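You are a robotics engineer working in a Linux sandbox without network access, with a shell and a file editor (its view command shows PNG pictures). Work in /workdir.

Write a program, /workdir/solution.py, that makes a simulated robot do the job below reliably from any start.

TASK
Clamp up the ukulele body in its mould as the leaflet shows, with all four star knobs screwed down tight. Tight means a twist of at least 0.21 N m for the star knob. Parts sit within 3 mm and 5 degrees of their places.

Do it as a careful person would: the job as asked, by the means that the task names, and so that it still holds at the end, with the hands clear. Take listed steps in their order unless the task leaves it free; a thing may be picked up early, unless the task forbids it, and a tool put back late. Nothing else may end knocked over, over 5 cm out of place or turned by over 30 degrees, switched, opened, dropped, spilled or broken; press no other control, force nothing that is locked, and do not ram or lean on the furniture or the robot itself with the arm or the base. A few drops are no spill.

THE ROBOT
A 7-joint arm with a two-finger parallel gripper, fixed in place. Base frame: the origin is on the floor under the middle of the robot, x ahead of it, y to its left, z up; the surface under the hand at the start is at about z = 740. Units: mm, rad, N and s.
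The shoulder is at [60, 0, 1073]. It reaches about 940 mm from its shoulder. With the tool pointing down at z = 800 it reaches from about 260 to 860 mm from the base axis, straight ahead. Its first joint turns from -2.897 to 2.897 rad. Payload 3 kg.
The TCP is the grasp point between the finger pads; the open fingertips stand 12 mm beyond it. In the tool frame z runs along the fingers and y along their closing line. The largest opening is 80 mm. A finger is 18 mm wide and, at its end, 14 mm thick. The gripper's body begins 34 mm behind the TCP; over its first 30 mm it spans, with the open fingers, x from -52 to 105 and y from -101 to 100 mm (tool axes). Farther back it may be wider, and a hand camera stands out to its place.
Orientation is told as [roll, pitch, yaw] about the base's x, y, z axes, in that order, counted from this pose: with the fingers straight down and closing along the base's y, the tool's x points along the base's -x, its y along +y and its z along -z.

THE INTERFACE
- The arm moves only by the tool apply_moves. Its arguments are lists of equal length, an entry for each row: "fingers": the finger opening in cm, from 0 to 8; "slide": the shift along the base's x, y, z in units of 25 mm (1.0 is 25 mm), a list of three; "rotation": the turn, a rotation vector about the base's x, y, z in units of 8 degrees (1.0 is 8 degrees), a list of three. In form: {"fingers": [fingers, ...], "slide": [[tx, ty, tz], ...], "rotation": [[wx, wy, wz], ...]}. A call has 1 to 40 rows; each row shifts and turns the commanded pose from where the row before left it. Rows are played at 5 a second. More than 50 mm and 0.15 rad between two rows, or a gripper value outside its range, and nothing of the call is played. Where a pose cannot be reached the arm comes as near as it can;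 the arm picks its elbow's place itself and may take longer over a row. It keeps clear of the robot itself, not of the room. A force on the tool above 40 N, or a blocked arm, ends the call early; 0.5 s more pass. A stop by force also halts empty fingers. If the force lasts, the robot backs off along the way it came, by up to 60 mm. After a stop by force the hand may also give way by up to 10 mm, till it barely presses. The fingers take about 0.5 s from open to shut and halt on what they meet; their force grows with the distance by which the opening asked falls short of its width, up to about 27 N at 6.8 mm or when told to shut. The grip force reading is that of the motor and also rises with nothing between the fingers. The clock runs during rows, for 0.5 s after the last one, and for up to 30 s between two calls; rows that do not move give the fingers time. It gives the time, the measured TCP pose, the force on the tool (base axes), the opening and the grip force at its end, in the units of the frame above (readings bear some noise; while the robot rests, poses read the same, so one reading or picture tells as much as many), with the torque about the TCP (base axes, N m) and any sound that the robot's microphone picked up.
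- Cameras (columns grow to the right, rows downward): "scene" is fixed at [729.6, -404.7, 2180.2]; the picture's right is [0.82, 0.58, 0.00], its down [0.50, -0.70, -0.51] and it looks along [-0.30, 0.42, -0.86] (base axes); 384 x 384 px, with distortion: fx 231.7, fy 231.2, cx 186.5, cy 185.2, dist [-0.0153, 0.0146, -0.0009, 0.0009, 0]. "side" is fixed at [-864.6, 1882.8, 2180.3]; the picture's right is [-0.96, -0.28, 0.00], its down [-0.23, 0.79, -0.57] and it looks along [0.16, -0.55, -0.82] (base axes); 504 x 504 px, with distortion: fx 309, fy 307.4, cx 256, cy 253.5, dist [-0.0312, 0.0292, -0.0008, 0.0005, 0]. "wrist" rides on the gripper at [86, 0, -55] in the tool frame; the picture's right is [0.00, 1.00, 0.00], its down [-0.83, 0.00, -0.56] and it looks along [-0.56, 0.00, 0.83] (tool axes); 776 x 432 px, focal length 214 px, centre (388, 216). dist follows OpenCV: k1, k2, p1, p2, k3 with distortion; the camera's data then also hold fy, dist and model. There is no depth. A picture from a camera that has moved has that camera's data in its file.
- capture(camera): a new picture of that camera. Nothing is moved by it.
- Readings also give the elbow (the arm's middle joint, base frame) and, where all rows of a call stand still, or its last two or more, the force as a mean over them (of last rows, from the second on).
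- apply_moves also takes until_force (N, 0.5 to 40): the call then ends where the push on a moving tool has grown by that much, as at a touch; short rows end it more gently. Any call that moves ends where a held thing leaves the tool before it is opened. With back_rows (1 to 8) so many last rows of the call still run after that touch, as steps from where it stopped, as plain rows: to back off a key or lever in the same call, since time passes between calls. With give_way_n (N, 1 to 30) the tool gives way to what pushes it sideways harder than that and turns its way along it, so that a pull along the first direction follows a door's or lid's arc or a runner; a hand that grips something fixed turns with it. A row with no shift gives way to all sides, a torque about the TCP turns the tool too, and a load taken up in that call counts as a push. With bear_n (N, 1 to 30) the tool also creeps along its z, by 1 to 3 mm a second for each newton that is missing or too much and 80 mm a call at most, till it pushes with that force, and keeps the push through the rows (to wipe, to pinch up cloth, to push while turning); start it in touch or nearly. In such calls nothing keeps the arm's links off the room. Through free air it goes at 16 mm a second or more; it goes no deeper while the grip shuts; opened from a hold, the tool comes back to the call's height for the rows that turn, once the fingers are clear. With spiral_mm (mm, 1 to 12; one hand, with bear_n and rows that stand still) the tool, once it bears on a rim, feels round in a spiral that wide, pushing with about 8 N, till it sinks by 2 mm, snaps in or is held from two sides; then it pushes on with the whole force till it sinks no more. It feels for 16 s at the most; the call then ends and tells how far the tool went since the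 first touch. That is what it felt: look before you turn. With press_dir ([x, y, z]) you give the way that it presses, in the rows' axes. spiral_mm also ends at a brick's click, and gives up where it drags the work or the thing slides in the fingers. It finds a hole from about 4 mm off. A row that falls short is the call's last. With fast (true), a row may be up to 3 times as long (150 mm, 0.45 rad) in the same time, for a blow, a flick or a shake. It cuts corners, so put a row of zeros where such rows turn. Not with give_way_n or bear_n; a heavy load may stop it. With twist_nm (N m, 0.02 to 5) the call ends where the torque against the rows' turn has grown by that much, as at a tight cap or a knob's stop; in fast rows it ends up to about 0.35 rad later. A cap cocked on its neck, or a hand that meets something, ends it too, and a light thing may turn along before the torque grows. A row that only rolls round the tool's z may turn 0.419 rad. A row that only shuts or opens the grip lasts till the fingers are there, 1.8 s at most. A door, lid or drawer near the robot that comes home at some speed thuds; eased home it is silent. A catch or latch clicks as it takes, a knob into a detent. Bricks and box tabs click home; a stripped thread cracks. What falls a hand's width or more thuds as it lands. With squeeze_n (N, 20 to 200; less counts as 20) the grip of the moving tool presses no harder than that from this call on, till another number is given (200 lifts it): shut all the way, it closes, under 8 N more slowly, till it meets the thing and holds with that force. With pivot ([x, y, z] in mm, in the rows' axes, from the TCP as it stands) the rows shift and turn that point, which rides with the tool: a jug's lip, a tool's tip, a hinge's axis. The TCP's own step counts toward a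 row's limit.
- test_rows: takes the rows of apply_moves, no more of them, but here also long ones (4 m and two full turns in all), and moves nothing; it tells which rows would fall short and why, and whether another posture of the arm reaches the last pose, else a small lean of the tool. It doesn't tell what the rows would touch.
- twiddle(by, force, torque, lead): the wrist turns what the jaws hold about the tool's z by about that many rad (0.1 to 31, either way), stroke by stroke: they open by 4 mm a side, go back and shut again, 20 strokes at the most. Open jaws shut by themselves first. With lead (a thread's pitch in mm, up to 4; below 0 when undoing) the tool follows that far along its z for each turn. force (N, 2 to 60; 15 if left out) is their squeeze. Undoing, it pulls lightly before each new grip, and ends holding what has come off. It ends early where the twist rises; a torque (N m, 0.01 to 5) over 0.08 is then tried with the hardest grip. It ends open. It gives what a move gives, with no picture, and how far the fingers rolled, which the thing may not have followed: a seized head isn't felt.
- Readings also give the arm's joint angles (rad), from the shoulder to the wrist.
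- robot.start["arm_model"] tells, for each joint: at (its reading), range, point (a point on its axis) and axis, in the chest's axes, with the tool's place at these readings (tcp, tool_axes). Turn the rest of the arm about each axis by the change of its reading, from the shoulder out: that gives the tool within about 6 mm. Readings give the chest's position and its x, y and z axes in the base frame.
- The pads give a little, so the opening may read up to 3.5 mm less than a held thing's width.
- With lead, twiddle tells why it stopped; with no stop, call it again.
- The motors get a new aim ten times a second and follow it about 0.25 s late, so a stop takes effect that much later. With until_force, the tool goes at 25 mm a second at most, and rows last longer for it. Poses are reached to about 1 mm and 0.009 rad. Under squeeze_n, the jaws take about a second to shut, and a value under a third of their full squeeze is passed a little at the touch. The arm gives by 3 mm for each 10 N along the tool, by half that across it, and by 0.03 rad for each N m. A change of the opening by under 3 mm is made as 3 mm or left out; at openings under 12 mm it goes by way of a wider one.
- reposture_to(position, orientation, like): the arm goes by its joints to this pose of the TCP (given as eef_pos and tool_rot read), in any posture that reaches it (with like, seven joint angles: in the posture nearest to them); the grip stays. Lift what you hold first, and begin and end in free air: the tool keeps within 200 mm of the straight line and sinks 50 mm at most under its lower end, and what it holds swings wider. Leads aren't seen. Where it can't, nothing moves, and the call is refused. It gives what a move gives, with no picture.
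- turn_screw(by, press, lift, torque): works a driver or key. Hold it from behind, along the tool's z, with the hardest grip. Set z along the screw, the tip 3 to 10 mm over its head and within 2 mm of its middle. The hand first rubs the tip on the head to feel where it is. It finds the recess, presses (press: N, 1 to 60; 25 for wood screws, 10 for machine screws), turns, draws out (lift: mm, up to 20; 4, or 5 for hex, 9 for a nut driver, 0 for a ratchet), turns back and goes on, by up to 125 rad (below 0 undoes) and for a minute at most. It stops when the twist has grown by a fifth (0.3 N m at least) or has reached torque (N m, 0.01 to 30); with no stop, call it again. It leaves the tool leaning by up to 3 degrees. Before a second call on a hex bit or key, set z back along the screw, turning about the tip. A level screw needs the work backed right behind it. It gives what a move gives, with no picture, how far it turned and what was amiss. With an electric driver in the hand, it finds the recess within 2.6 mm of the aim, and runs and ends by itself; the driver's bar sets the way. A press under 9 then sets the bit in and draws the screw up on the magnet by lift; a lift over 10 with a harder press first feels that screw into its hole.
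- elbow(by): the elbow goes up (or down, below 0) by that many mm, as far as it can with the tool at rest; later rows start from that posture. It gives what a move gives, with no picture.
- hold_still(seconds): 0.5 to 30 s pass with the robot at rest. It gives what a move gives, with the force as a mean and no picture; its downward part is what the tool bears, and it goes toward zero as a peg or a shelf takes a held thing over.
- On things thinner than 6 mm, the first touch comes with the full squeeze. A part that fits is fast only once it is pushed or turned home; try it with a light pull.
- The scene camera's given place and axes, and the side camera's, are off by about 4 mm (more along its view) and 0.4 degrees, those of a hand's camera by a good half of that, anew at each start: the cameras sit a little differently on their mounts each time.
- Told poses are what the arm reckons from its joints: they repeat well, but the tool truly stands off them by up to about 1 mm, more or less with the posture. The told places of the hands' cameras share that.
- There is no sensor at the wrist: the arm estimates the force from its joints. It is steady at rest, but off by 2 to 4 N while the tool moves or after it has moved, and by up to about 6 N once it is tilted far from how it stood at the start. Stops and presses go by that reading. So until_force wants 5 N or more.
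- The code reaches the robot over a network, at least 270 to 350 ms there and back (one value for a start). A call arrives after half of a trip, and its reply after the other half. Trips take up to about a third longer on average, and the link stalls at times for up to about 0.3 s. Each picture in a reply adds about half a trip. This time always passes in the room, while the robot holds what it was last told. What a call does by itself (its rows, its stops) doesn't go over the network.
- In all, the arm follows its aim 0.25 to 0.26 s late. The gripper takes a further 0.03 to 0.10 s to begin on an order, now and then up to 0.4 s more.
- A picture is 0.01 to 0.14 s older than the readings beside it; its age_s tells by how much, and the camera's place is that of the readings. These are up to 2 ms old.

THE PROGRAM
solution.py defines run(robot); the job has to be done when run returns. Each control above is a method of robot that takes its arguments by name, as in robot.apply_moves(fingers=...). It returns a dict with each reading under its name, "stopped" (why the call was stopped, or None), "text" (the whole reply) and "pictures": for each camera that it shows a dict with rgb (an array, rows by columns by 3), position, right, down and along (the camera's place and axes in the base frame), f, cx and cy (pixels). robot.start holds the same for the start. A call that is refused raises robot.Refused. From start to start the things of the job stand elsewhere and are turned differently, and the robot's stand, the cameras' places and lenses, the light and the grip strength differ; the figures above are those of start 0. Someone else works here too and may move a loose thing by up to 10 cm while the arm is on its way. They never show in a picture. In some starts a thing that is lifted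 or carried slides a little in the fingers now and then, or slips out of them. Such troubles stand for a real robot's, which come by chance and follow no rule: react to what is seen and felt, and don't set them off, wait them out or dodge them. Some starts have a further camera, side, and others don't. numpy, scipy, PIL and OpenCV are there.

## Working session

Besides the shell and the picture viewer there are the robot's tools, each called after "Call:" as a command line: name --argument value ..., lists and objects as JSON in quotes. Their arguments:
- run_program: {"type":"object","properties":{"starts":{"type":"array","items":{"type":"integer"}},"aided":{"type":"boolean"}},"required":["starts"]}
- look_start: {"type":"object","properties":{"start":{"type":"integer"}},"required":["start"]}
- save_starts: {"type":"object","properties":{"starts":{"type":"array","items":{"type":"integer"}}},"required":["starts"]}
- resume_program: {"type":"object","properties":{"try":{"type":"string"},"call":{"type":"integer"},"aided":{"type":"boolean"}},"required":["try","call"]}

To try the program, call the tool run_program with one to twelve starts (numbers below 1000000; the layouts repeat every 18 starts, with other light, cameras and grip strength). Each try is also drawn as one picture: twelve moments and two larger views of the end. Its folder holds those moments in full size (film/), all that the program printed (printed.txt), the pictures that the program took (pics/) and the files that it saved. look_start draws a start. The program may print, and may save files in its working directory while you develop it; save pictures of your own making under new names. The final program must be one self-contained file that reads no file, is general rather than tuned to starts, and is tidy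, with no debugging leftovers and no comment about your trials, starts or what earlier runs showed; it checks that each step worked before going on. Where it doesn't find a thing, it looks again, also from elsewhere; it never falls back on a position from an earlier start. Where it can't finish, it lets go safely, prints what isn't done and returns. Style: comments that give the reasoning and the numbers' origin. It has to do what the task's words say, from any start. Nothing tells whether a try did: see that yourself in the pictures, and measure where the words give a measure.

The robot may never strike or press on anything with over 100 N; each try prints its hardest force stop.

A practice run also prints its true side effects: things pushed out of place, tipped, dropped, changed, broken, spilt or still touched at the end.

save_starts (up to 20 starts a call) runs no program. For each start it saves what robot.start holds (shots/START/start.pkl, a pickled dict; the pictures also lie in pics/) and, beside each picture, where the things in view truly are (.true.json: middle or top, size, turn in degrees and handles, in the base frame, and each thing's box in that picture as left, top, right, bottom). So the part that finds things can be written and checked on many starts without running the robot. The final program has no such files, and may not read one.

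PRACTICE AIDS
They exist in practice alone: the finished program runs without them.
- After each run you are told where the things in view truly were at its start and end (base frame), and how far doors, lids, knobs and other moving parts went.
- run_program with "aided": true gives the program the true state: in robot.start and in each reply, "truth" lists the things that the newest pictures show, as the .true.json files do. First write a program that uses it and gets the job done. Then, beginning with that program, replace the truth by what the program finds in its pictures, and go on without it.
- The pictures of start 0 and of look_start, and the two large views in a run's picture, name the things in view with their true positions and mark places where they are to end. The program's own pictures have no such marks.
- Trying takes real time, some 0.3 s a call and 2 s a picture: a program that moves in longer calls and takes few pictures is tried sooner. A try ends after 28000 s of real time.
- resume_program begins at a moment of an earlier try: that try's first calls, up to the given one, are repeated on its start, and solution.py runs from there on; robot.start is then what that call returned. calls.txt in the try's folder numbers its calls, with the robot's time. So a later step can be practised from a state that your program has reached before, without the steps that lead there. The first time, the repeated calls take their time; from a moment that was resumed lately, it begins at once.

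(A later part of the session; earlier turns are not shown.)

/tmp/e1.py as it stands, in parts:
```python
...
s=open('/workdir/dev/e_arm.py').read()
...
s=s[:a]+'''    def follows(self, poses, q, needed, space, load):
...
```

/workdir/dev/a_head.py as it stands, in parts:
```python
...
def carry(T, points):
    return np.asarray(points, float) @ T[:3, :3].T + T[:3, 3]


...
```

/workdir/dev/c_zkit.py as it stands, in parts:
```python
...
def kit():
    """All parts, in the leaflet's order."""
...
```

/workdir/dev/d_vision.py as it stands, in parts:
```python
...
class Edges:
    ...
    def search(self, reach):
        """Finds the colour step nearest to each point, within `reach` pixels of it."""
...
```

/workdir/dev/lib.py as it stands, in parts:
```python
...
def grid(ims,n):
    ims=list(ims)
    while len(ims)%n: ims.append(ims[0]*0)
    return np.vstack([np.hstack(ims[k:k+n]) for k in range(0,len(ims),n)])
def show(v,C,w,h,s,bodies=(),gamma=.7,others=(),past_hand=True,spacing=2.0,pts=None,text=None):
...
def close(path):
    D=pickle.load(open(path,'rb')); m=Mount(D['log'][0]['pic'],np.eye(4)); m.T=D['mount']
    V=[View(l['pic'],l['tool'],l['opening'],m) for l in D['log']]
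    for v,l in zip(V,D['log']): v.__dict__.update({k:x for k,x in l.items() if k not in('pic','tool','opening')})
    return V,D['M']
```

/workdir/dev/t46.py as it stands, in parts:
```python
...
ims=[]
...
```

```bash
cd /workdir; n=$(grep -n "plan washer" runs/045_start132/log.txt | head -1 | cut -d: -f1); sed -n "$n,\$p" runs/045_start132/log.txt | grep -v "stroke\|STOP" | cut -c1-150 | head -120; ls runs/045_start132
```

```text
[113 c500 1827s] plan washer stops 0 cost 3.18 grip [0. 0. 9.] [0. 1. 0.] tilt [0.11 0.  ]
[114 c503 1830s]   refit washer [-0.53 -0.33  0.44  0.02  0.02 -0.01] 0.92
[114 c506 1832s]   gripped 20.9 [0.1 0.9 1.5] [ 0.15  0.09  0.07  0.12 -0.31 -0.37]
[115 c510 1839s]   held [-0.41  0.12  0.22] [ 0.24 -2.01 -0.06] 0.69 20.9
[115 c510 1840s]   mould [-0.5  -0.09  0.15] [-0.1   0.05 -0.05] 0.91
[116 c514 1845s]   held [-0.03  0.05  0.08] [-0.08  0.36  0.  ] 0.82 20.9
[116 c514 1845s]   enter 0 None [-0.1  0.4  0.4] heights -4.03 -3.85 [ 0.29 -0.33 11.16  0.1   0.36 -0.35]
[116 c515 1847s]   down None [-0.2  1.7  1.6] [ 0.5  -0.4   2.26  0.1   0.36 -0.35]
[117 c519 1850s]   refit washer [-0.31 -0.76  0.    0.01 -0.01 -0.  ] 0.81
[117 c519 1850s]   refit washer [-2.06 -1.9   0.01  0.47 -0.62  0.  ] 0.85
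[117 c519 1850s] == washer 0.81 0.85 [-0.31 -0.76  0.    0.01 -0.01 -0.  ] [-1.43 -1.83  2.27  0.29 -0.29 -0.34]
[117 c519 1851s] plan washer stops 0 cost 3.26 grip [0. 0. 9.] [0. 1. 0.] tilt [0.05 0.  ]
[118 c522 1855s]   refit washer [-0.55 -0.1   0.5   0.03  0.03 -0.05] 0.92
[118 c525 1857s]   gripped 20.9 [-0.1  0.6 -0.1] [-0.06  0.45  0.58 -0.11  0.14 -0.1 ]
[119 c529 1865s]   held [-4.92  0.1   5.08] [ 0.88 -4.78 -0.09] 0.8 20.9
[119 c529 1865s]   mould [-0.26 -0.14  0.02] [-0.06  0.03 -0.03] 0.94
[120 c533 1872s]   held [ 1.65  0.22 -1.05] [ 0.79 -1.09  0.02] 0.85 20.9
[120 c533 1872s]   enter 0 None [1.1 0.3 1.6] heights -2.87 -2.13 [-1.58 -0.54 12.6  -0.73 -1.23  0.02]
[120 c534 1875s]   down stopped in row 3:  [ 1.1 -0.2 -1.3] [-0.8  -0.47 10.99 -0.45 -0.94  0.05]
[121 c540 1883s]   held [11.47  0.07  0.19] [  0.26 -33.79   0.07] 0.74 20.9
[121 c540 1883s]   enter 1.0 None [ 0.6 -0.3 -0.6] heights -4.59 8.08 [ -3.92   0.46  16.91  -0.23 -33.91  -0.95]
[122 c546 1900s]   held [ 0.48  0.04 -0.37] [ 0.07 -0.24 -0.02] 0.83 20.9
[122 c546 1900s]   enter 1.5 None [-2.   1.6 -0.8] heights -2.96 -2.84 [ 0.24 -0.22 12.2  -0.18 -0.12  0.23]
[122 c547 1905s]   down stopped in row 4:  [-3.1  0.9  1.1] [ 0.74  0.12  6.8  -0.27 -0.12  0.3 ]
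[123 c553 1920s]   held [ 0.06  0.05 -0.1 ] [0.14 0.35 0.01] 0.8 20.9
[123 c553 1920s]   enter 1.0 None [-2.2  1.  -0.5] heights -3.57 -3.31 [ 0.51 -0.21 11.66 -0.38  0.28  0.4 ]
[123 c554 1924s]   down stopped in row 3:  [-0.5  1.4  0.7] [ 0.79 -0.21  6.86 -0.43  0.28  0.32]
[124 c560 1944s]   held [-0.06 -0.06  0.13] [-0.04 -0.4   0.03] 0.84 20.9
[124 c560 1944s]   enter 2.0 None [ 0.1  2.4 -0.9] heights -3.5 -3.24 [-0.44 -0.43 11.73  0.12 -0.56 -0.24]
[124 c561 1949s]   down stopped in row 3:  [-0.1  2.1  2.6] [ 0.2  -0.5   6.63  0.07 -0.56 -0.31]
[125 c567 1966s]   held [0.03 0.   0.02] [-0.03 -0.38 -0.01] 0.84 20.9
[125 c567 1966s]   enter 1.5 None [0.2 0.7 1.2] heights -3.48 -3.37 [-0.01 -0.12 11.68  0.04 -0.25  0.16]
[125 c568 1970s]   down stopped in row 3:  [0.5 0.  2.4] [ 0.2  -0.19  6.98  0.04 -0.25  0.16]
[126 c574 1990s]   held [1.1  0.06 0.76] [  0.11 -15.67  -0.25] 0.84 20.9
[126 c574 1990s]   enter 2.5 None [-1.2  1.7  0. ] heights -7.74 -1.63 [  0.52  -0.03  10.45   0.05 -15.92  -0.14]
[126 c575 1992s] TROUBLE the washer doesn't go in 20.9 [-96.64  55.66 859.3 ] 1] | joints allow a turn about the tool's z of: [2.618, -3.84] | chest p
[127 c579 1998s]   held [-0.6   0.05  0.49] [ 0.03  0.68 -0.07] 0.81 20.9
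[127 c581 2000s]   set down None [-3.2  0.6 -0.9] [-0.21 -0.21  0.08  0.02 -0.29  0.1 ]
[128 c585 2003s]   refit washer [-0.17 -0.41  0.1   0.02  0.05  1.03] 0.92
[128 c585 2003s] plan washer stops 0 cost 9.64 grip [ 0.   0.  11.4] [-0. -1. -0.] tilt [0. 0.]
[129 c588 2007s]   refit washer [-1.39 -0.07  0.54  0.02  0.02 -0.03] 0.92
[129 c591 2009s]   gripped 19.7 [-1.6 -0.6  1.6] [-0.22  0.34 -0.04 -0.15  0.26  0.13]
[130 c595 2016s]   held [-1.6   0.17 -1.38] [0.84 0.91 0.01] 0.84 19.7
[130 c595 2016s]   mould [-0.93 -0.08  0.34] [ 0.17 -0.12 -0.09] 0.96
[131 c599 2021s]   held [-0.03  0.04  0.03] [ 0.2  -0.08 -0.05] 0.79 19.7
[131 c599 2021s]   enter 0 None [ 1.   1.5 -0.8] heights -4.13 -3.94 [ 0.41  0.69 11.06  0.3  -0.21  0.23]
[131 c600 2023s]   down None [ 0.  -0.3  0. ] [ 0.43  0.54  2.26 -0.12  0.07  0.24]
[132 c604 2026s]   refit washer [0.51 0.64 0.01 0.   0.01 0.  ] 0.9
[132 c604 2026s]   refit washer [ 1.28 -0.17 -1.3   0.12  0.55  0.13] 0.89
[132 c604 2026s] == washer 0.9 0.89 [0.51 0.64 0.01 0.   0.01 0.  ] [ 1.2   0.52  0.95 -0.01  0.52  0.37]
[132 c604 2026s] plan washer stops 0 cost 3.25 grip [0. 0. 9.] [0. 1. 0.] tilt [0.06 0.  ]
[133 c607 2030s]   refit washer [-0.59  0.09  0.39  0.02  0.02 -0.09] 0.92
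[133 c610 2032s]   gripped 20.9 [-0.4  0.9  1.8] [-0.4  -0.14  0.01 -0.16 -0.12 -0.12]
[133 c612 2036s]    SOUND heard: thud
[133 c612 2036s] TROUBLE a part slipped from the fingers 0.0 [ 90.96 176.47 889.9 ] .0001, 0.0001], [0.0001, 1.0, 0.0], [-0.0001, 0.0, 1.0]] | heard: 
[133 c612 2036s] hunt washer 0 [ 90.89 176.43 752.7 ]
[136 c621 2046s] guesses [('wash', 0.96), ('wash', 0.93), ('wash', 0.76), ('wash', 0.31), ('wash', 0.21), ('wash', 0.13), ('wash', 0.12), ('wash', 0.1
[136 c621 2047s] found washer 0.96 at [ 89.6 216.  754.2] up [-0. -0.  1.] x [ 0.74 -0.67 -0.  ]
[136 c621 2047s] plan washer stops 0 cost 9.57 grip [ 0.   0.  11.4] [0. 1. 0.] tilt [0. 0.]
[137 c624 2050s]   refit washer [-0.27  0.4   0.23  0.01 -0.02 -0.31] 0.92
[137 c627 2052s]   gripped 19.4 [0.4 0.4 1.8] [ 0.4   0.02 -0.33 -0.06 -0.08  0.19]
[138 c631 2059s]   held [ 0.34  0.17 -0.48] [ 0.53 -1.09 -0.12] 0.79 19.4
[138 c631 2059s]   mould [-0.12 -0.01  0.42] [ 0.    0.14 -0.05] 0.91
[139 c635 2063s]   held [ 0.16 -0.15 -0.13] [-0.43 -0.64 -0.11] 0.75 19.4
[139 c635 2063s]   enter 0 None [0.9 1.9 0.2] heights -3.66 -3.14 [-0.5  -0.23 11.7   0.06 -1.   -0.09]
[139 c636 2064s]   down None [0.9 3.3 2. ] [-0.19 -0.12  2.51 -0.08  0.35 -0.01]
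[140 c640 2067s]   refit washer [-0.31 -0.18 -0.05 -0.   -0.    0.  ] 0.77
[140 c640 2067s]   refit washer [-1.16 -0.26 -1.19 -1.36  0.22  0.  ] 0.79
[140 c640 2067s] == washer 0.77 0.79 [-0.31 -0.18 -0.05 -0.   -0.    0.  ] [-1.21 -0.48  1.32 -1.66  0.4  -0.01]
[140 c640 2068s] plan washer stops 0 cost 3.65 grip [0. 0. 9.] [-0. -1. -0.] tilt [0. 0.]
[141 c643 2071s]   refit washer [-1.   -0.27  0.74  0.01  0.04 -0.06] 0.92
[141 c646 2074s]   gripped 19.7 [-0.6 -0.4  1.4] [-0.27 -0.19 -0.04  0.13  0.04 -0.06]
[141 c648 2078s]    SOUND heard: thud
[141 c648 2078s] TROUBLE a part slipped from the fingers 0.0 [ 17.69 143.33 865.8 ] 1.0, 0.0001, 0.0], [-0.0001, 1.0, 0.0], [0.0, 0.0, 1.0]] | heard: 
[141 c648 2078s] hunt washer 0 [ 17.8  143.47 798.2 ]
[144 c657 2090s] guesses [('wash', 0.96), ('wash', 0.93), ('wash', 0.53), ('wash', 0.3), ('wash', 0.26), ('wash', 0.23), ('wash', 0.21), ('wash', 0.09
[144 c657 2090s] found washer 0.96 at [ 19.2 198.8 754.2] up [-0. -0.  1.] x [ 0.72 -0.7  -0.  ]
[144 c657 2090s] plan washer stops 0 cost 9.59 grip [ 0.   0.  11.4] [0. 1. 0.] tilt [0. 0.]
[145 c660 2094s]   refit washer [-0.12  0.32  0.05  0.   -0.01  0.04] 0.92
[145 c663 2097s]   gripped 20.6 [-0.4 -0.1  0.5] [ 0.24  0.5  -0.15 -0.06 -0.05  0.  ]
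[146 c667 2103s]   held [ 0.79  0.11 -0.75] [-0.05 -1.31 -0.09] 0.85 20.6
[146 c667 2103s]   mould [ 0.05 -0.09  0.51] [ 0.27 -0.3  -0.07] 0.85
[147 c671 2108s]   held [ 0.53  0.15 -0.52] [-0.44 -0.14  0.  ] 0.76 20.6
[147 c671 2108s]   enter 0 None [0.2 0.9 2.3] heights -3.74 -3.51 [-0.2   0.48 11.48  0.28 -0.36  0.2 ]
[147 c672 2109s]   down None [-0.9  1.   1.8] [-0.31  0.49  2.77 -0.14 -0.05 -0.36]
[148 c676 2111s]   refit washer [-0.54  0.27 -0.04  0.   -0.01 -0.  ] 0.81
[148 c676 2111s]   refit washer [-0.6   0.01 -1.85  0.23 -0.17  0.11] 0.79
[148 c676 2111s] == washer 0.81 0.79 [-0.54  0.27 -0.04  0.   -0.01 -0.  ] [-1.17  0.14  0.93  0.17 -0.31 -0.25]
[148 c676 2112s] plan star knob stops 0 cost 5.35 grip [0. 0. 8.] [0. 1. 0.] tilt [24. 24.]
[149 c679 2115s]   refit star knob [ 0.18 -0.12  0.03 -0.02 -0.01 -0.67] 0.87
[149 c682 2118s]   gripped 25.8 [0.6 0.  1.3] [ 0.07  0.1   0.27  0.14  0.01 -0.23]
[150 c686 2126s]   held [-0.5   0.03  0.04] [-0.07 -0.   -0.16] 0.78 25.8
[150 c686 2126s]   mould [-0.76 -0.22  0.11] [-0.    0.11  0.01] 0.93
[151 c690 2133s]   held [ 0.23 -0.07 -0.15] [-0.09  0.07 -0.2 ] 0.81 25.8
[151 c690 2133s]   enter 0 None [-2.   0.1 -1. ] heights -4.25 -4.04 [ 0.56 -0.55  7.95  0.18 -0.25  0.23]
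[151 c691 2135s]   down None [-2.3  0.2 -1.2] [ 0.49 -0.48  6.85  0.18 -0.25  0.23]
[152 c695 2138s]   refit star knob [ 0.32  0.04 -0.13 -0.    0.01  0.23] 0.85
[152 c695 2138s]   refit star knob [ 0.05  0.42 -1.59 -0.27  0.18 -0.06] 0.85
[152 c695 2138s] == star knob 0.85 0.85 [ 0.32  0.04 -0.13 -0.    0.01  0.23] [ 0.74  0.43 -0.43  0.04  0.13  0.17]
[153 c724 2214s]   knob [-0.23  0.03  2.71  0.42 -0.38  0.33] 0.79
[154 c737 2241s]   knob [ 0.18  0.33  1.96  0.47 -0.82 60.03] 0.81
[154 c737 2241s] plan star knob stops 0 cost 1.86 grip [0. 0. 8.] [-0. -1. -0.] tilt [0. 0.]
[155 c740 2244s]   refit star knob [-0.62 -0.32  0.23 -0.02 -0.03  0.19] 0.91
[155 c743 2247s]   gripped 25.8 [0.4 0.8 2.5] [ 0.37 -0.2   0.77  0.24 -0.16  0.07]
[156 c747 2255s]   held [-0.42 -0.13  0.65] [-0.83  0.6  -0.77] 0.69 25.8
[156 c747 2255s]   mould [0.09 0.25 0.35] [ 0.16 -0.06 -0.06] 0.84
[157 c751 2263s]   held [-0.24  0.02  0.2 ] [-0.01 -0.58 -0.44] 0.74 25.8
[157 c751 2263s]   enter 0 None [-0.8  1.4  2.2] heights -4.32 -4.05 [ 0.48  0.25  7.91 -0.21 -0.34  0.61]
[157 c752 2266s]   down None [-0.6  2.1  1.5] [ 0.13 -0.27  6.61 -0.27 -0.33  0.1 ]
[158 c756 2271s]   refit star knob [ 0.03  0.12 -0.09 -0.01  0.01 -1.06] 0.83
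[158 c756 2271s]   refit star knob [-0.17  0.25 -1.16 -0.75  0.71 -1.24] 0.82
[158 c756 2271s] == star knob 0.83 0.82 [ 0.03  0.12 -0.09 -0.01  0.01 -1.06] [ 0.11  0.15 -0.25 -0.72  0.28 -1.13]
[159 c785 2338s]   knob [  0.61   0.64   3.83  -0.3   -0.48 179.3 ] 0.81
[160 c810 2407s]   knob [  0.75   1.14   1.86  -0.22  -0.49 177.45] 0.82
[160 c810 2408s] plan star knob stops 0 cost 2.94 grip [0. 0. 8.] [-1. -0. -0.] tilt [0. 0.]
[161 c813 2411s]   refit star knob [-0.5  -0.58 -0.03  0.01  0.01 -0.66] 0.91
[161 c816 2412s]   gripped 29.9 [-1.2  1.3  0.7] [ 0.15 -0.2   0.43  0.06  0.08 -0.23]
[162 c820 2420s]   held [-0.34  0.15  0.93] [-0.64 -0.77 -0.95] 0.82 29.6
[162 c820 2420s]   mould [-0.21  0.34  0.13] [-0.17 -0.02 -0.03] 0.87
[163 c824 2425s]   held [-0.08  0.    0.07] [ 0.03  0.04 -0.02] 0.87 29.6
calls.txt
close.pkl
film
film.png
log.txt
pics
printed.txt
solution.py
```

```bash
cd /workdir; cat dev/v1.py; python3 dev/v1.py 045_start126 89,96,105,101 3 11,12,13,14
```

```text
# usage: v1.py run idx[,idx..] [scale] [parts]  -> v/a.png ; whole pictures with the believed parts drawn
exec(open('/workdir/dev/lib.py').read())
V,M=close(f'/workdir/runs/{sys.argv[1]}/close.pkl'); K=kit(); s=float(sys.argv[3]) if len(sys.argv)>3 else 1
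which=list(map(int,sys.argv[4].split(','))) if len(sys.argv)>4 else []
ims=[]
for i in map(int,sys.argv[2].split(',')):
    v=V[i-1]; B=[(K[k].shape,T if H is None else v.tool@H) for k,(T,H) in enumerate(v.parts) if k in which and T is not None]
    c=v.eye+100*v.rays(np.array([388,200.]))
    w,h=(776,400) if s<=1 else (776,480)
    ims.append(show(v,c,w,h,s,B,text=i,gamma=.8,spacing=3))
cv2.imwrite('/workdir/v/a.png',grid(ims,2) if len(ims)>1 else ims[0])
```

View /workdir/v/a.png

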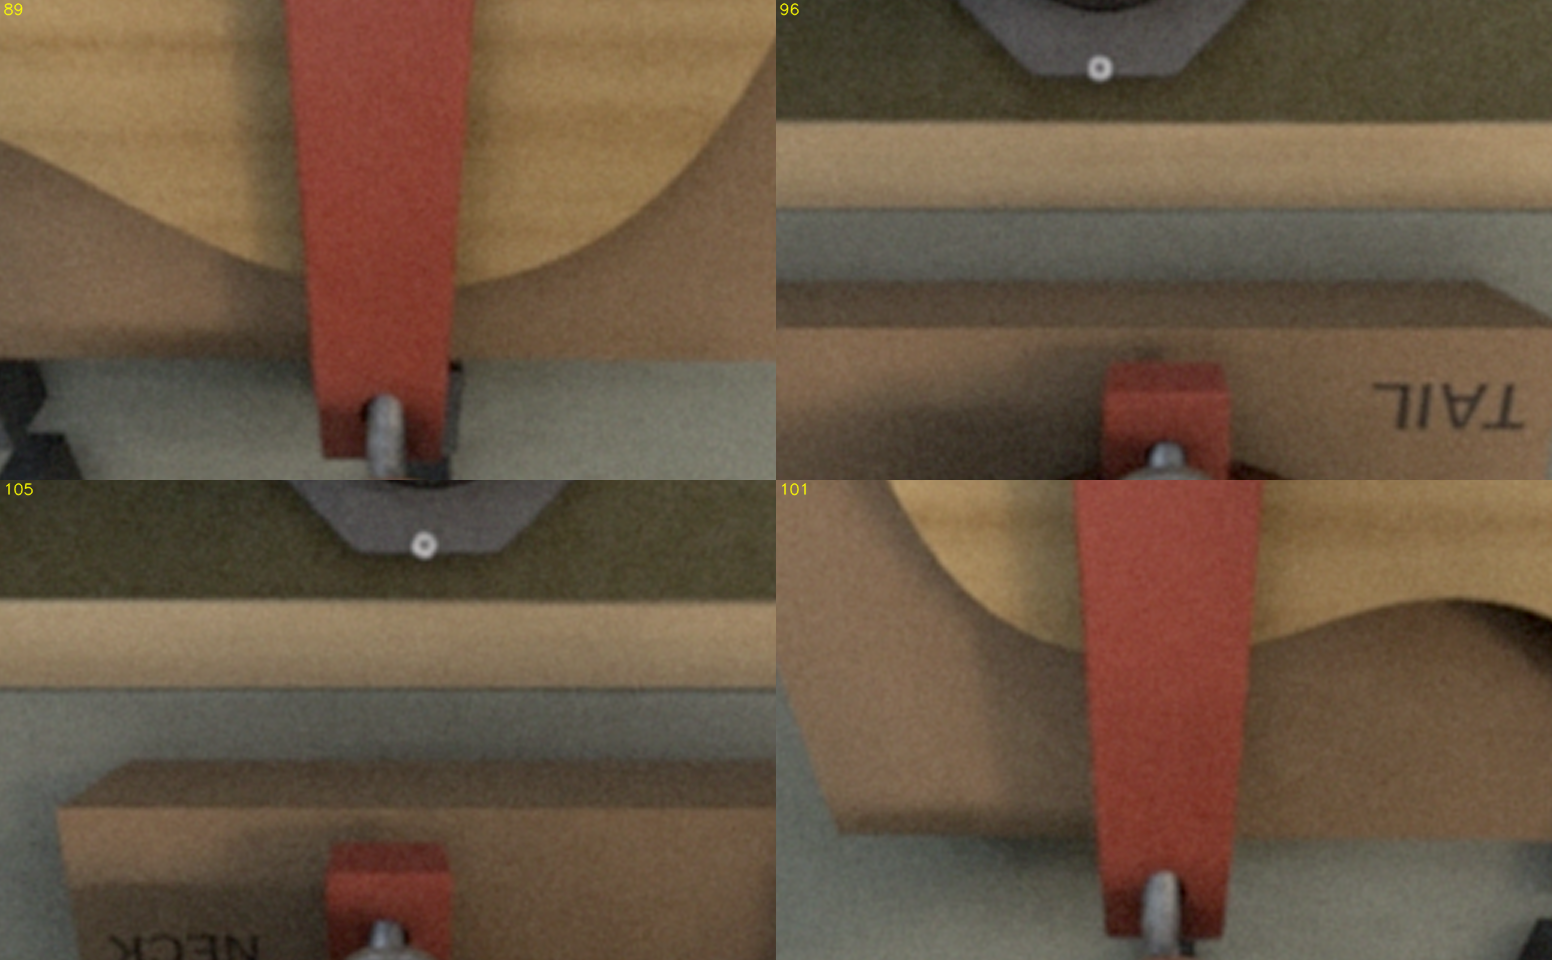

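```bash
cd /workdir; cat dev/d_vision.py
```

```text
# ----------------------------------------------------------------------------
# Seeing: shapes are fitted to the edges in the hand camera's pictures
# ----------------------------------------------------------------------------
def lookup(image, pixels):
    """The image's values at any array of pixels; zero outside it."""
    listed = np.reshape(pixels, (-1, 2))
    # remap takes maps of limited size, so the points are folded into rows.
    folded = np.zeros((len(listed) // 1024 + 1, 1024, 2), np.float32)
    folded.reshape(-1, 2)[:len(listed)] = listed
    values = cv2.remap(np.ascontiguousarray(image), folded, None, cv2.INTER_LINEAR)
    return values.reshape((-1,) + image.shape[2:])[:len(listed)].reshape(np.shape(pixels)[:-1] + image.shape[2:])


class Mount:
    """The camera's pose on the tool. It starts as told and is then calibrated."""

    def __init__(self, picture, tool):
        axes = squared(np.c_[picture["right"], picture["down"], picture["along"]])
        self.T = inv(tool) @ pose(picture["position"], axes)


class View:
    """A picture of the hand's camera, placed by the tool's reading: the camera's own told place
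    is off by a further millimetre or two in the room's frame."""

    def __init__(self, picture, tool, opening, mount):
        self.rgb = np.asarray(picture["rgb"])
        image = self.rgb.astype(np.float32)
        # Brightness and grain differ between cameras: scale to one mean, smooth lightly.
        self.image = cv2.GaussianBlur(image * (110.0 / image.mean()), (0, 0), 0.6)
        self.f, self.centre = picture["f"], np.array([picture["cx"], picture["cy"]])
        self.tool, self.opening, self.mount = tool, opening, mount

    @property
    def camera(self):
        return self.tool @ self.mount.T

    @property
    def eye(self):
        return self.camera[:3, 3]

    def project(self, points):
        c = carry(inv(self.camera), points)
        return self.centre + self.f * c[..., :2] / np.maximum(c[..., 2:], 1.0)

    def rays(self, pixels):
        xy = (np.asarray(pixels, float) - self.centre) / self.f
        return unit(np.concatenate([xy, np.ones_like(xy[..., :1])], -1)) @ self.camera[:3, :3].T

    def inside(self, pixels, margin=4):
        size = np.array(self.rgb.shape[1::-1])
        return np.all((pixels > margin) & (pixels < size - 1 - margin), -1)

    def hand(self):
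        return [(hand_shadow(self.opening), self.tool @ HAND_SHADOW_FRAME)]

    def clear_of(self, bodies):
        """A mask of the pixels that show none of these bodies."""
        rows, columns = self.rgb.shape[:2]
        pixels = np.stack(np.meshgrid(np.arange(2, columns, 4), np.arange(2, rows, 4)), -1)
        hidden = hidden_by(bodies, self.eye + 1000 * self.rays(pixels.reshape(-1, 2)), self.eye)
        mask = (~hidden).reshape(pixels.shape[:2]).astype(np.uint8)
        return cv2.erode(cv2.resize(mask, (columns, rows), interpolation=cv2.INTER_NEAREST),
                         np.ones((7, 7)), borderValue=0)


class Edges:
    """The visible edge points of a body in a view, with their normals in the picture."""

    def __init__(self, view, prisms, T, others=(), spacing=3.0, in_frame=True):
        eye = carry(inv(T), view.eye)
        parts = [prism.edges(eye, spacing) for prism in prisms]
        rows = np.vstack(parts)
        owner = np.repeat(np.arange(len(parts)), [len(p) for p in parts])
        if in_frame:      # else the picture's border and the hand are left to the caller
            keep = view.inside(view.project(carry(T, rows[:, :3])))
            rows, owner = rows[keep], owner[keep]
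        # Sight is tested from just outside the edge, so that its own faces don't hide it.
        probe = rows[:, :3] + 0.15 * rows[:, 6:9] + 0.5 * unit(eye - rows[:, :3])
        bodies = [(prisms, T)] + list(others) + (view.hand() if in_frame else [])
        keep = ~hidden_by(bodies, carry(T, probe), view.eye)
        rows, owner = rows[keep], owner[keep]
        points = carry(T, rows[:, :3])
        pixels = view.project(points)
        along = view.project(points + rows[:, 3:6] @ T[:3, :3].T) - pixels
        # An edge seen end on has no direction in the picture.
        keep = np.linalg.norm(along, axis=1) > 0.25 * view.f / np.linalg.norm(points - view.eye, axis=1)
        self.view, self.owner, self.rows = view, owner[keep], rows[keep]
        self.local, self.contour = rows[keep, :3], rows[keep, 9] > 0
        self.pixels, self.along = pixels[keep], unit(along[keep])
        normal = self.along[:, ::-1] * [1, -1]
        out = view.project(points[keep] + 0.3 * rows[keep, 6:9] @ T[:3, :3].T) - self.pixels
        self.normal = normal * np.where(np.sum(normal * out, 1) < 0, -1, 1)[:, None]

    def search(self, reach):
        """Finds the colour step nearest to each point, within `reach` pixels of it."""
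        s = np.arange(-reach - 1, reach + 1.01, 0.5)
        line = self.pixels[:, None] + s[:, None] * self.normal[:, None]
        profile = sum(lookup(self.view.image, line + k * self.along[:, None]) for k in (-1.5, 0, 1.5)) / 3
        step = np.linalg.norm(profile[:, 2:] - profile[:, :-2], axis=2)
        left, mid, right = step[:, :-2], step[:, 1:-1], step[:, 2:]
        s = s[2:-2]
        # Beyond some 25 grey levels a stronger step is no likelier to be the right one.
        score = np.tanh(mid / 25) * np.exp(-0.5 * (s / (0.7 * reach)) ** 2) * (mid >= left) * (mid > right)
        k = score.argmax(1)
        i = np.arange(len(k))
        bend = np.minimum(left[i, k] - 2 * mid[i, k] + right[i, k], -1e-6)
        self.offset = s[k] + np.clip(0.25 * (left[i, k] - right[i, k]) / bend, -0.5, 0.5)
        self.strength = np.clip((mid[i, k] - 3) / 12, 0, 1) * (score[i, k] > 0)
        self.found = self.pixels + self.offset[:, None] * self.normal
        return self

    def misfit(self, T):
        """Pixels from each point, with the body at T, to its step; and how that changes
        per mm that the point moves in the room."""
        camera = self.view.camera
        points = carry(T, self.local)
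        c = carry(inv(camera), points)
        xy = c[:, :2] / c[:, 2:]
        error = np.sum((self.found - self.view.centre - self.view.f * xy) * self.normal, 1)
        slope = np.c_[self.normal, -np.sum(self.normal * xy, 1)] * self.view.f / c[:, 2:]
        return error, slope @ camera[:3, :3].T, points

    def weights(self, error, reach):
        return self.strength * np.clip(1 - (error / (0.6 + 0.8 * reach)) ** 2, 0, 1) ** 2

    def agreeing(self):
        return (np.abs(self.offset) < 1.0) & (self.strength > 0.15)


def fit(views, prisms, T, spread, others=(), reaches=(5, 3, 2, 1.5), spacing=2.5, axes=np.eye(3)):
    """Moves a body from T till its edges lie on the pictures' colour steps. `spread` is how far
    it may stray: three shifts along the columns of `axes` and three turns about its middle.
    Returns the pose and the share of its visible edges that the pictures bear out."""
    middle = pose(prisms[0].middle)
    first, basis = T @ middle, np.kron(np.eye(2), axes)
    stiffness = basis @ np.diag(1 / np.maximum(spread, 1e-5) ** 2) @ basis.T
    for reach in reaches:
        seen = [Edges(view, prisms, T, others, spacing).search(reach) for view in views]
        for _ in range(2):
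            centred = T @ middle
            H, g = stiffness.copy(), stiffness @ gap(centred, first)
            for edges in seen:
                error, slope, points = edges.misfit(T)
                J = np.c_[slope, np.cross(points - centred[:3, 3], slope)]
                weight = edges.weights(error, reach)
                H += J.T @ (J * weight[:, None])
                g += J.T @ (weight * error)
            T = nudged(centred, np.linalg.solve(H, g)) @ inv(middle)
    return T, borne_out(views, prisms, T, others, spacing)


def borne_out(views, prisms, T, others=(), spacing=2.5):
    agreeing, total = 0, 5      # a handful of points proves nothing
    for view in views:
        edges = Edges(view, prisms, T, others, spacing).search(2)
        weight = np.where(edges.contour, 1.0, 0.5)
        agreeing, total = agreeing + weight @ edges.agreeing(), total + weight.sum()
    return agreeing / total


def calibrate(views, prisms, T, reaches=(20, 14, 14, 10, 10, 7, 7, 5, 5, 3, 3, 2, 1.5, 1.5)):
    """Fits the camera's mount together with the place of a level body of known height. The views
    must be turned against each other, or a shift of the one can't be told from one of the other."""
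    mount, T = views[0].mount, flat(T[0, 3], T[1, 3], 0, yaw_of(T))
    damping = 1 / np.r_[30, 30, 1e-5, 1e-5, 1e-5, 0.1, [5] * 3, [0.01] * 3] ** 2
    for reach in reaches:
        H, g = np.diag(damping), 0
        for view in views:
            edges = Edges(view, prisms, T, spacing=4.0).search(reach)
            error, slope, points = edges.misfit(T)
            R = view.camera[:3, :3]
            J = np.c_[slope, np.cross(points - T[:3, 3], slope), -slope @ R, -np.cross(points - view.eye, slope) @ R]
            weight = edges.weights(error, reach)
            H += J.T @ (J * weight[:, None])
            g += J.T @ (weight * error)
        step = np.linalg.solve(H, g)
        T, mount.T = nudged(T, step[:6]), mount.T @ pose(step[6:9], rot(step[9:]))
    return T


class Grain:
    """How clearly and in which direction edges run in a view, with the angle doubled so that dark
    to light counts like light to dark. Known bodies are rubbed out: the `standing` ones as a whole,
    and only the edges of the `floor`, on which other things may lie."""

    def __init__(self, view, standing=(), floor=()):
        gx, gy = (cv2.Sobel(view.image, -1, *d) / 4 for d in ((1, 0), (0, 1)))
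        field = np.dstack([np.sum(gx * gx - gy * gy, 2), np.sum(2 * gx * gy, 2)])
        field /= np.linalg.norm(field, axis=2, keepdims=True) + 14 ** 2      # half strength at 14 grey levels
        unexplained = view.clear_of(view.hand() + list(standing))
        for k, (prisms, T) in enumerate(floor):
            for pixel in Edges(view, prisms, T, floor[:k] + floor[k + 1:], 1.5).pixels:
                cv2.circle(unexplained, tuple(np.round(pixel).astype(int).tolist()), 2, 0, -1)
        self.view, self.shown = view, unexplained.astype(np.float32)
        self.field, self.blurs = field * unexplained[..., None], {}

    def blurred(self, sigma):
        sigma = 1.4 ** round(np.log(max(sigma, 0.7)) / np.log(1.4))
        if sigma not in self.blurs:
            field = cv2.GaussianBlur(self.field, (0, 0), sigma) * float(np.hypot(1, sigma / 1.5))
            field /= np.maximum(np.linalg.norm(field, axis=2, keepdims=True), 1)
            self.blurs[sigma] = np.dstack([field, self.shown])
        return self.blurs[sigma]

    def corners(self, points, size):
        """How much the edges within `size` mm of each point run in more than one direction, as those of a
        thing do and those of wood grain or a shadow's border don't; and how much of that patch is in sight."""
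        sigma = size * self.view.f / np.median(np.linalg.norm(points - self.view.eye, axis=1))
        strength, field, shown = (lookup(cv2.GaussianBlur(image, (0, 0), sigma), self.view.project(points))
                                  for image in (np.linalg.norm(self.field, axis=2), self.field, self.shown))
        return strength - np.linalg.norm(field, axis=1), shown

    def match(self, prisms, T, shifts, cell):
        """For a body at T and each small shift of it: how well its edges follow the grain, summed,
        and how many of them are in sight."""
        view = self.view
        edges = Edges(view, prisms, T, spacing=1.5 * cell, in_frame=False)
        points = (carry(inv(view.camera) @ T, edges.local) + (shifts @ view.camera[:3, :3])[:, None]).astype(np.float32)
        pixels = points[..., :2] * (view.f / np.maximum(points[..., 2:], 1)) + view.centre.astype(np.float32)
        depth = np.linalg.norm(carry(T, prisms[0].middle) - view.eye)
        found = lookup(self.blurred(0.45 * cell * view.f / depth), pixels)
        nx, ny = edges.normal.T
        weight = np.where(edges.contour, 1.0, 0.5)      # inner edges show only in some lights
        return (found[..., 0] @ (weight * (nx * nx - ny * ny)) + found[..., 1] @ (weight * 2 * nx * ny),
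                found[..., 2] @ weight, weight.sum())


def sweep(grains, prisms, stances, spots, cell, most):
    """Tries a body in each stance (its pose over a spot) on each spot. Returns the best poses,
    none of them within three cells of a better one of the same slant."""
    found = []
    if not len(spots):
        return []
    _, tile = np.unique(np.floor((spots - spots.min(0))[:, :2] / (30 * cell)), axis=0, return_inverse=True)
    for k in range(tile.max() + 1):      # within a tile the same edges are in sight
        some = spots[tile.ravel() == k]
        centre = some.mean(0)
        near = [g for g in grains if g.view.inside(g.view.project(some + stances[0][:3, :3] @ prisms[0].middle
                                                                  + stances[0][:3, 3])).any()]
        for stance in stances if near else ():
            sums = [g.match(prisms, shifted(stance, centre), some - centre, cell) for g in near]
            total, shown = (sum(s[i] for s in sums) for i in (0, 1))
            score = total / (shown + 0.8 * max(s[2] for s in sums) + 1)
            for _ in range(2):
                best = score.argmax()
                found.append((score[best], shifted(stance, some[best])))
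                score[np.linalg.norm(some - some[best], axis=1) < 6 * cell] = 0
    kept = []
    for score, T in sorted(found, key=lambda f: -f[0]):
        if all(np.linalg.norm(T[:3, 3] - K[:3, 3]) > 3 * cell or T[2, :3] @ K[2, :3] < 0.95 for K in kept):
            kept.append(T)
            if len(kept) == most:
                break
    return kept
```

```bash
cd /workdir; cat > dev/v3.py <<'EOF'
# usage: v3.py run:idx[,idx..] ... -> v/a.png ; crops round the TCP with the believed held part drawn (raw | drawn)
exec(open('/workdir/dev/lib.py').read())
K=kit(); ims=[]
for a in sys.argv[1:]:
    run,idx=a.split(':'); V,M=close(f'/workdir/runs/{run}/close.pkl')
    for i in map(int,idx.split(',')):
        v=V[i-1]; B=[(K[k].shape,v.tool@H) for k,(T,H) in enumerate(v.parts) if H is not None]
        c=carry(v.tool,[0,0,9])
        ims.append(show(v,c,380,300,5,[],text=f'{run[-3:]}:{i}',gamma=.8,spacing=3))
        ims.append(show(v,c,380,300,5,B,text=i,gamma=.8,spacing=2))
cv2.imwrite('/workdir/v/a.png',grid(ims,4))
EOF
python3 dev/v3.py 045_start126:89,96,105,101 045_start132:119,122,115,130
```

```text
(no output)
```

View /workdir/v/a.png

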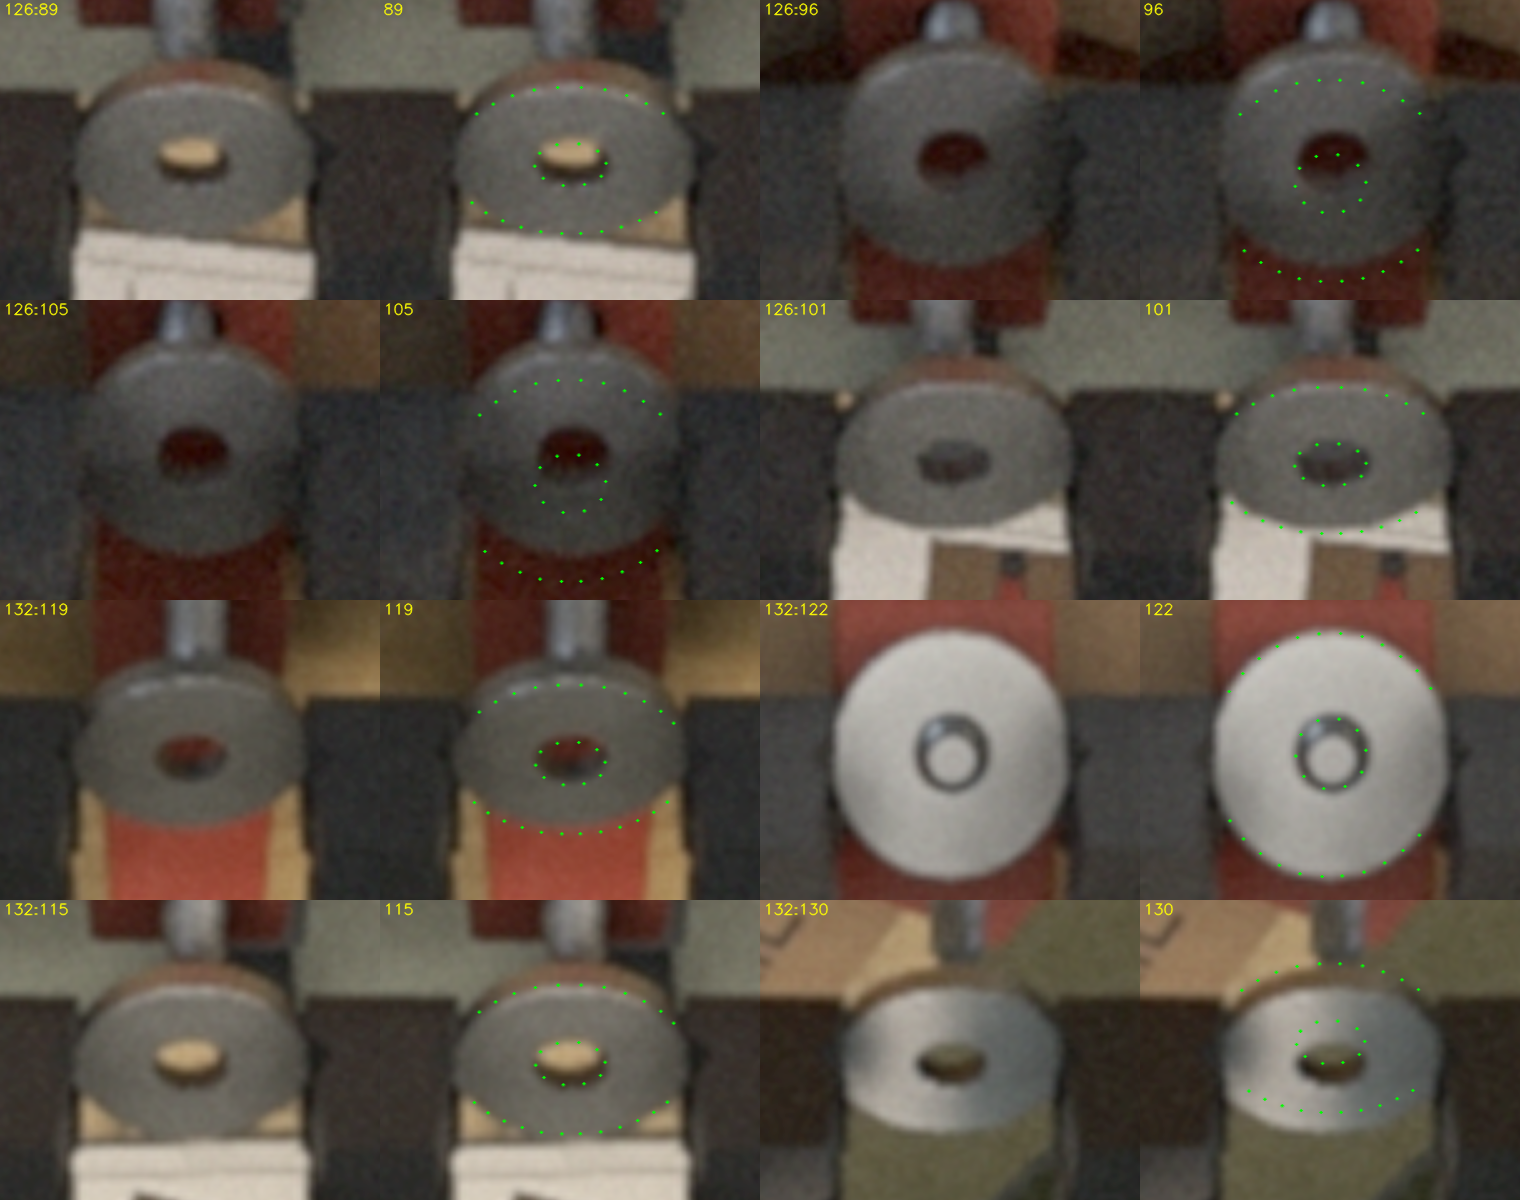

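```bash
cd /workdir; cat > dev/t69.py <<'EOF'
import re,glob,numpy as np
def vec(s): return np.array([float(x) for x in s.split()])
rows=[]
for f in sorted(glob.glob('runs/0[234]*/log.txt')):
    L=open(f).read().split('\n'); cur=None
    for l in L:
        m=re.search(r'plan (.*?) stops.*grip \[(.*?)\] \[.*tilt \[(.*?)\]',l)
        if m:
            cur=None
            if m.group(1)=='washer':
                cur=dict(run=f.split('/')[1],pic=l[1:4],z=vec(m.group(2))[2],tilt=vec(m.group(3))[1],held=[],ent=0,ok=False,ref=None); rows.append(cur)
            continue
        if cur is None: continue
        m=re.search(r'held \[(.*?)\] \[(.*?)\] ([\d.]+)',l)
        if m: cur['held'].append(np.r_[vec(m.group(1)),vec(m.group(2))[1],float(m.group(3))])
        if ' enter ' in l: cur['ent']+=1
        if '== washer' in l: cur['ok']=True
        m=re.search(r'refit washer \[(.*?)\]',l)
        if m and cur['ref'] is None: cur['ref']=vec(m.group(1))[:3]
rows=[r for r in rows if r['held']]
print(len(rows),'first try',sum(r['ent']==1 and r['ok'] for r in rows))
np.set_printoptions(precision=1,suppress=True)
for name,sel in (('upright9',lambda r:r['tilt']<5 and r['z']<10),('lean',lambda r:r['tilt']>5),('flat',lambda r:r['z']>10)):
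    R=[r for r in rows if sel(r)]
    good=np.array([r['held'][0] for r in R if r['ent']==1])
    print(name,len(R),len(good),'mean',good.mean(0),'sd',good.std(0))
    for r in R:
        if r['ent']!=1 or name=='lean' and False: print('  ',r['run'],r['pic'],r['ent'],r['ok'],r['held'][0],np.sum(r['held'],0)[:4])
print([ (r['run'][:3]+r['run'][9:],r['held'][0][[0,2,3]].round(1).tolist()) for r in rows if r['tilt']>5][:40])
EOF
python3 dev/t69.py
```

```text
203 first try 172
upright9 146 134 mean [ 0.   0.2 -0.3 -0.7  0.8] sd [0.4 0.2 0.4 0.6 0. ]
   024_start2 80  2 False [ 0.1  0.2 -1.  -0.6  0.9] [-15.8   0.6  -7.2  27.9]
   025_start0 93  0 False [ 0.1  0.1 -0.5 -0.3  0.8] [ 0.1  0.1 -0.5 -0.3]
   032_start36 81  2 True [-0.5  0.1 -0.   0.5  0.8] [-1.3  0.2  0.4  0.9]
   034_start40 66  0 False [-6.2 -0.1 -5.4 33.1  0.8] [ 0.2  0.1 -0.6  2.9]
   034_start40 81  2 True [ 1.4  0.1 -1.7  0.2  0.8] [ 0.7  0.1 -1.3  0.7]
   034_start57 72  3 True [ 0.2  0.2 -0.1 -1.   0.9] [ 0.7  0.4 -1.4  2.4]
   035_start42 74  0 False [-8.3  0.3 -3.9 31.6  0.8] [-12.3   0.6   2.4  62.2]
   035_start53 67  0 False [-8.2 -0.3 -6.2 30.3  0.7] [-16.5  -0.4   3.9  60. ]
   036_start63 81  3 True [-2.2  0.3  2.  -3.1  0.8] [-0.1  0.4  0.7 -4.5]
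   045_start126 87  4 True [-4.8  0.2  4.  -7.   0.7] [  5.8   0.1   0.5 -21.6]
   045_start130 69  2 True [ 0.1  0.3 -0.7 -0.7  0.8] [ 0.3  0.4 -1.  -0.6]
   045_start132 117 7 False [-4.9  0.1  5.1 -4.8  0.8] [  9.2   0.5   5.2 -55.3]
lean 22 19 mean [ 1.   0.1 -0.3 -1.1  0.8] sd [1.4 0.2 0.6 1.4 0. ]
   034_start54 82  2 True [ 2.4  0.5 -2.4  0.6  0.8] [-2.2  0.6 -0.2  9.2]
   036_start62 73  3 True [ 4.2  0.4 -2.1  1.2  0.8] [-0.7  0.5  0.6 10. ]
   045_start126 94  2 True [ 5.8  0.3 -1.6 -0.3  0.7] [ 2.1  0.5 -0.1  9.9]
flat 35 22 mean [ 0.1  0.2 -0.3 -0.4  0.8] sd [0.6 0.1 0.4 0.6 0. ]
   025_start0 96  0 False [-0.2  0.3 -0.8 -0.2  0.8] [-0.2  0.3 -0.8 -0.2]
   025_start0 99  0 False [ 0.1  0.4 -0.2 -0.6  0.7] [ 0.1  0.4 -0.2 -0.6]
   025_start0 102 0 False [ 0.5  0.4 -0.9  0.1  0.8] [ 0.5  0.4 -0.9  0.1]
   025_start0 105 0 False [ 1.5  0.4 -1.8  0.4  0.7] [ 1.5  0.4 -1.8  0.4]
   025_start0 108 0 False [-0.7  0.3 -0.9  0.7  0.7] [-0.7  0.3 -0.9  0.7]
   025_start0 111 0 False [ 0.4  0.5 -0.4 -0.7  0.7] [ 0.4  0.5 -0.4 -0.7]
   025_start0 114 0 False [-0.5  0.2 -0.8  0.1  0.7] [-0.5  0.2 -0.8  0.1]
   025_start0 117 0 False [-0.2  0.4 -0.1  1.8  0.6] [-0.2  0.4 -0.1  1.8]
   025_start0 126 0 False [ 2.5  0.3 -3.1  2.3  0.7] [ 2.5  0.3 -3.1  2.3]
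   025_start0 129 0 False [-0.4  0.4 -0.3 -0.   0.7] [-0.4  0.4 -0.3 -0. ]
   025_start0 132 0 False [ 0.3  0.6 -0.6  0.1  0.8] [ 0.3  0.6 -0.6  0.1]
   025_start8 90  2 True [-1.4  0.1  1.5 -1.5  0.8] [-1.2  0.1  1.  -3.3]
   036_start68 90  7 False [-2.4  0.2  1.7 -7.3  0.8] [-0.6  0.2 -0.1 -6.4]
[('03236', [1.2, 0.3, -1.7]), ('03236', [1.1, -0.6, -2.2]), ('03239', [0.9, -0.0, -1.2]), ('03239', [1.3, 0.6, 0.4]), ('03248', [0.7, -0.2, -1.2]), ('03248', [0.6, -0.5, -1.3]), ('03454', [2.4, -2.4, 0.6]), ('03454', [0.3, -0.3, -1.4]), ('03457', [-0.1, -0.9, -0.4]), ('03457', [-0.1, 0.1, -1.2]), ('03544', [1.5, 0.5, -2.4]), ('03544', [1.8, 0.4, -1.6]), ('03549', [-0.0, -0.0, -0.6]), ('03662', [4.2, -2.1, 1.2]), ('03662', [2.4, -0.0, -4.0]), ('03666', [1.0, -0.2, -1.3]), ('03666', [0.6, -1.0, -1.3]), ('045126', [5.8, -1.6, -0.3]), ('045126', [6.1, -1.8, 3.6]), ('045139', [-0.1, -0.2, -0.8]), ('045157', [-0.4, -0.7, -0.6]), ('045175', [-0.4, -0.6, -0.9])]
```

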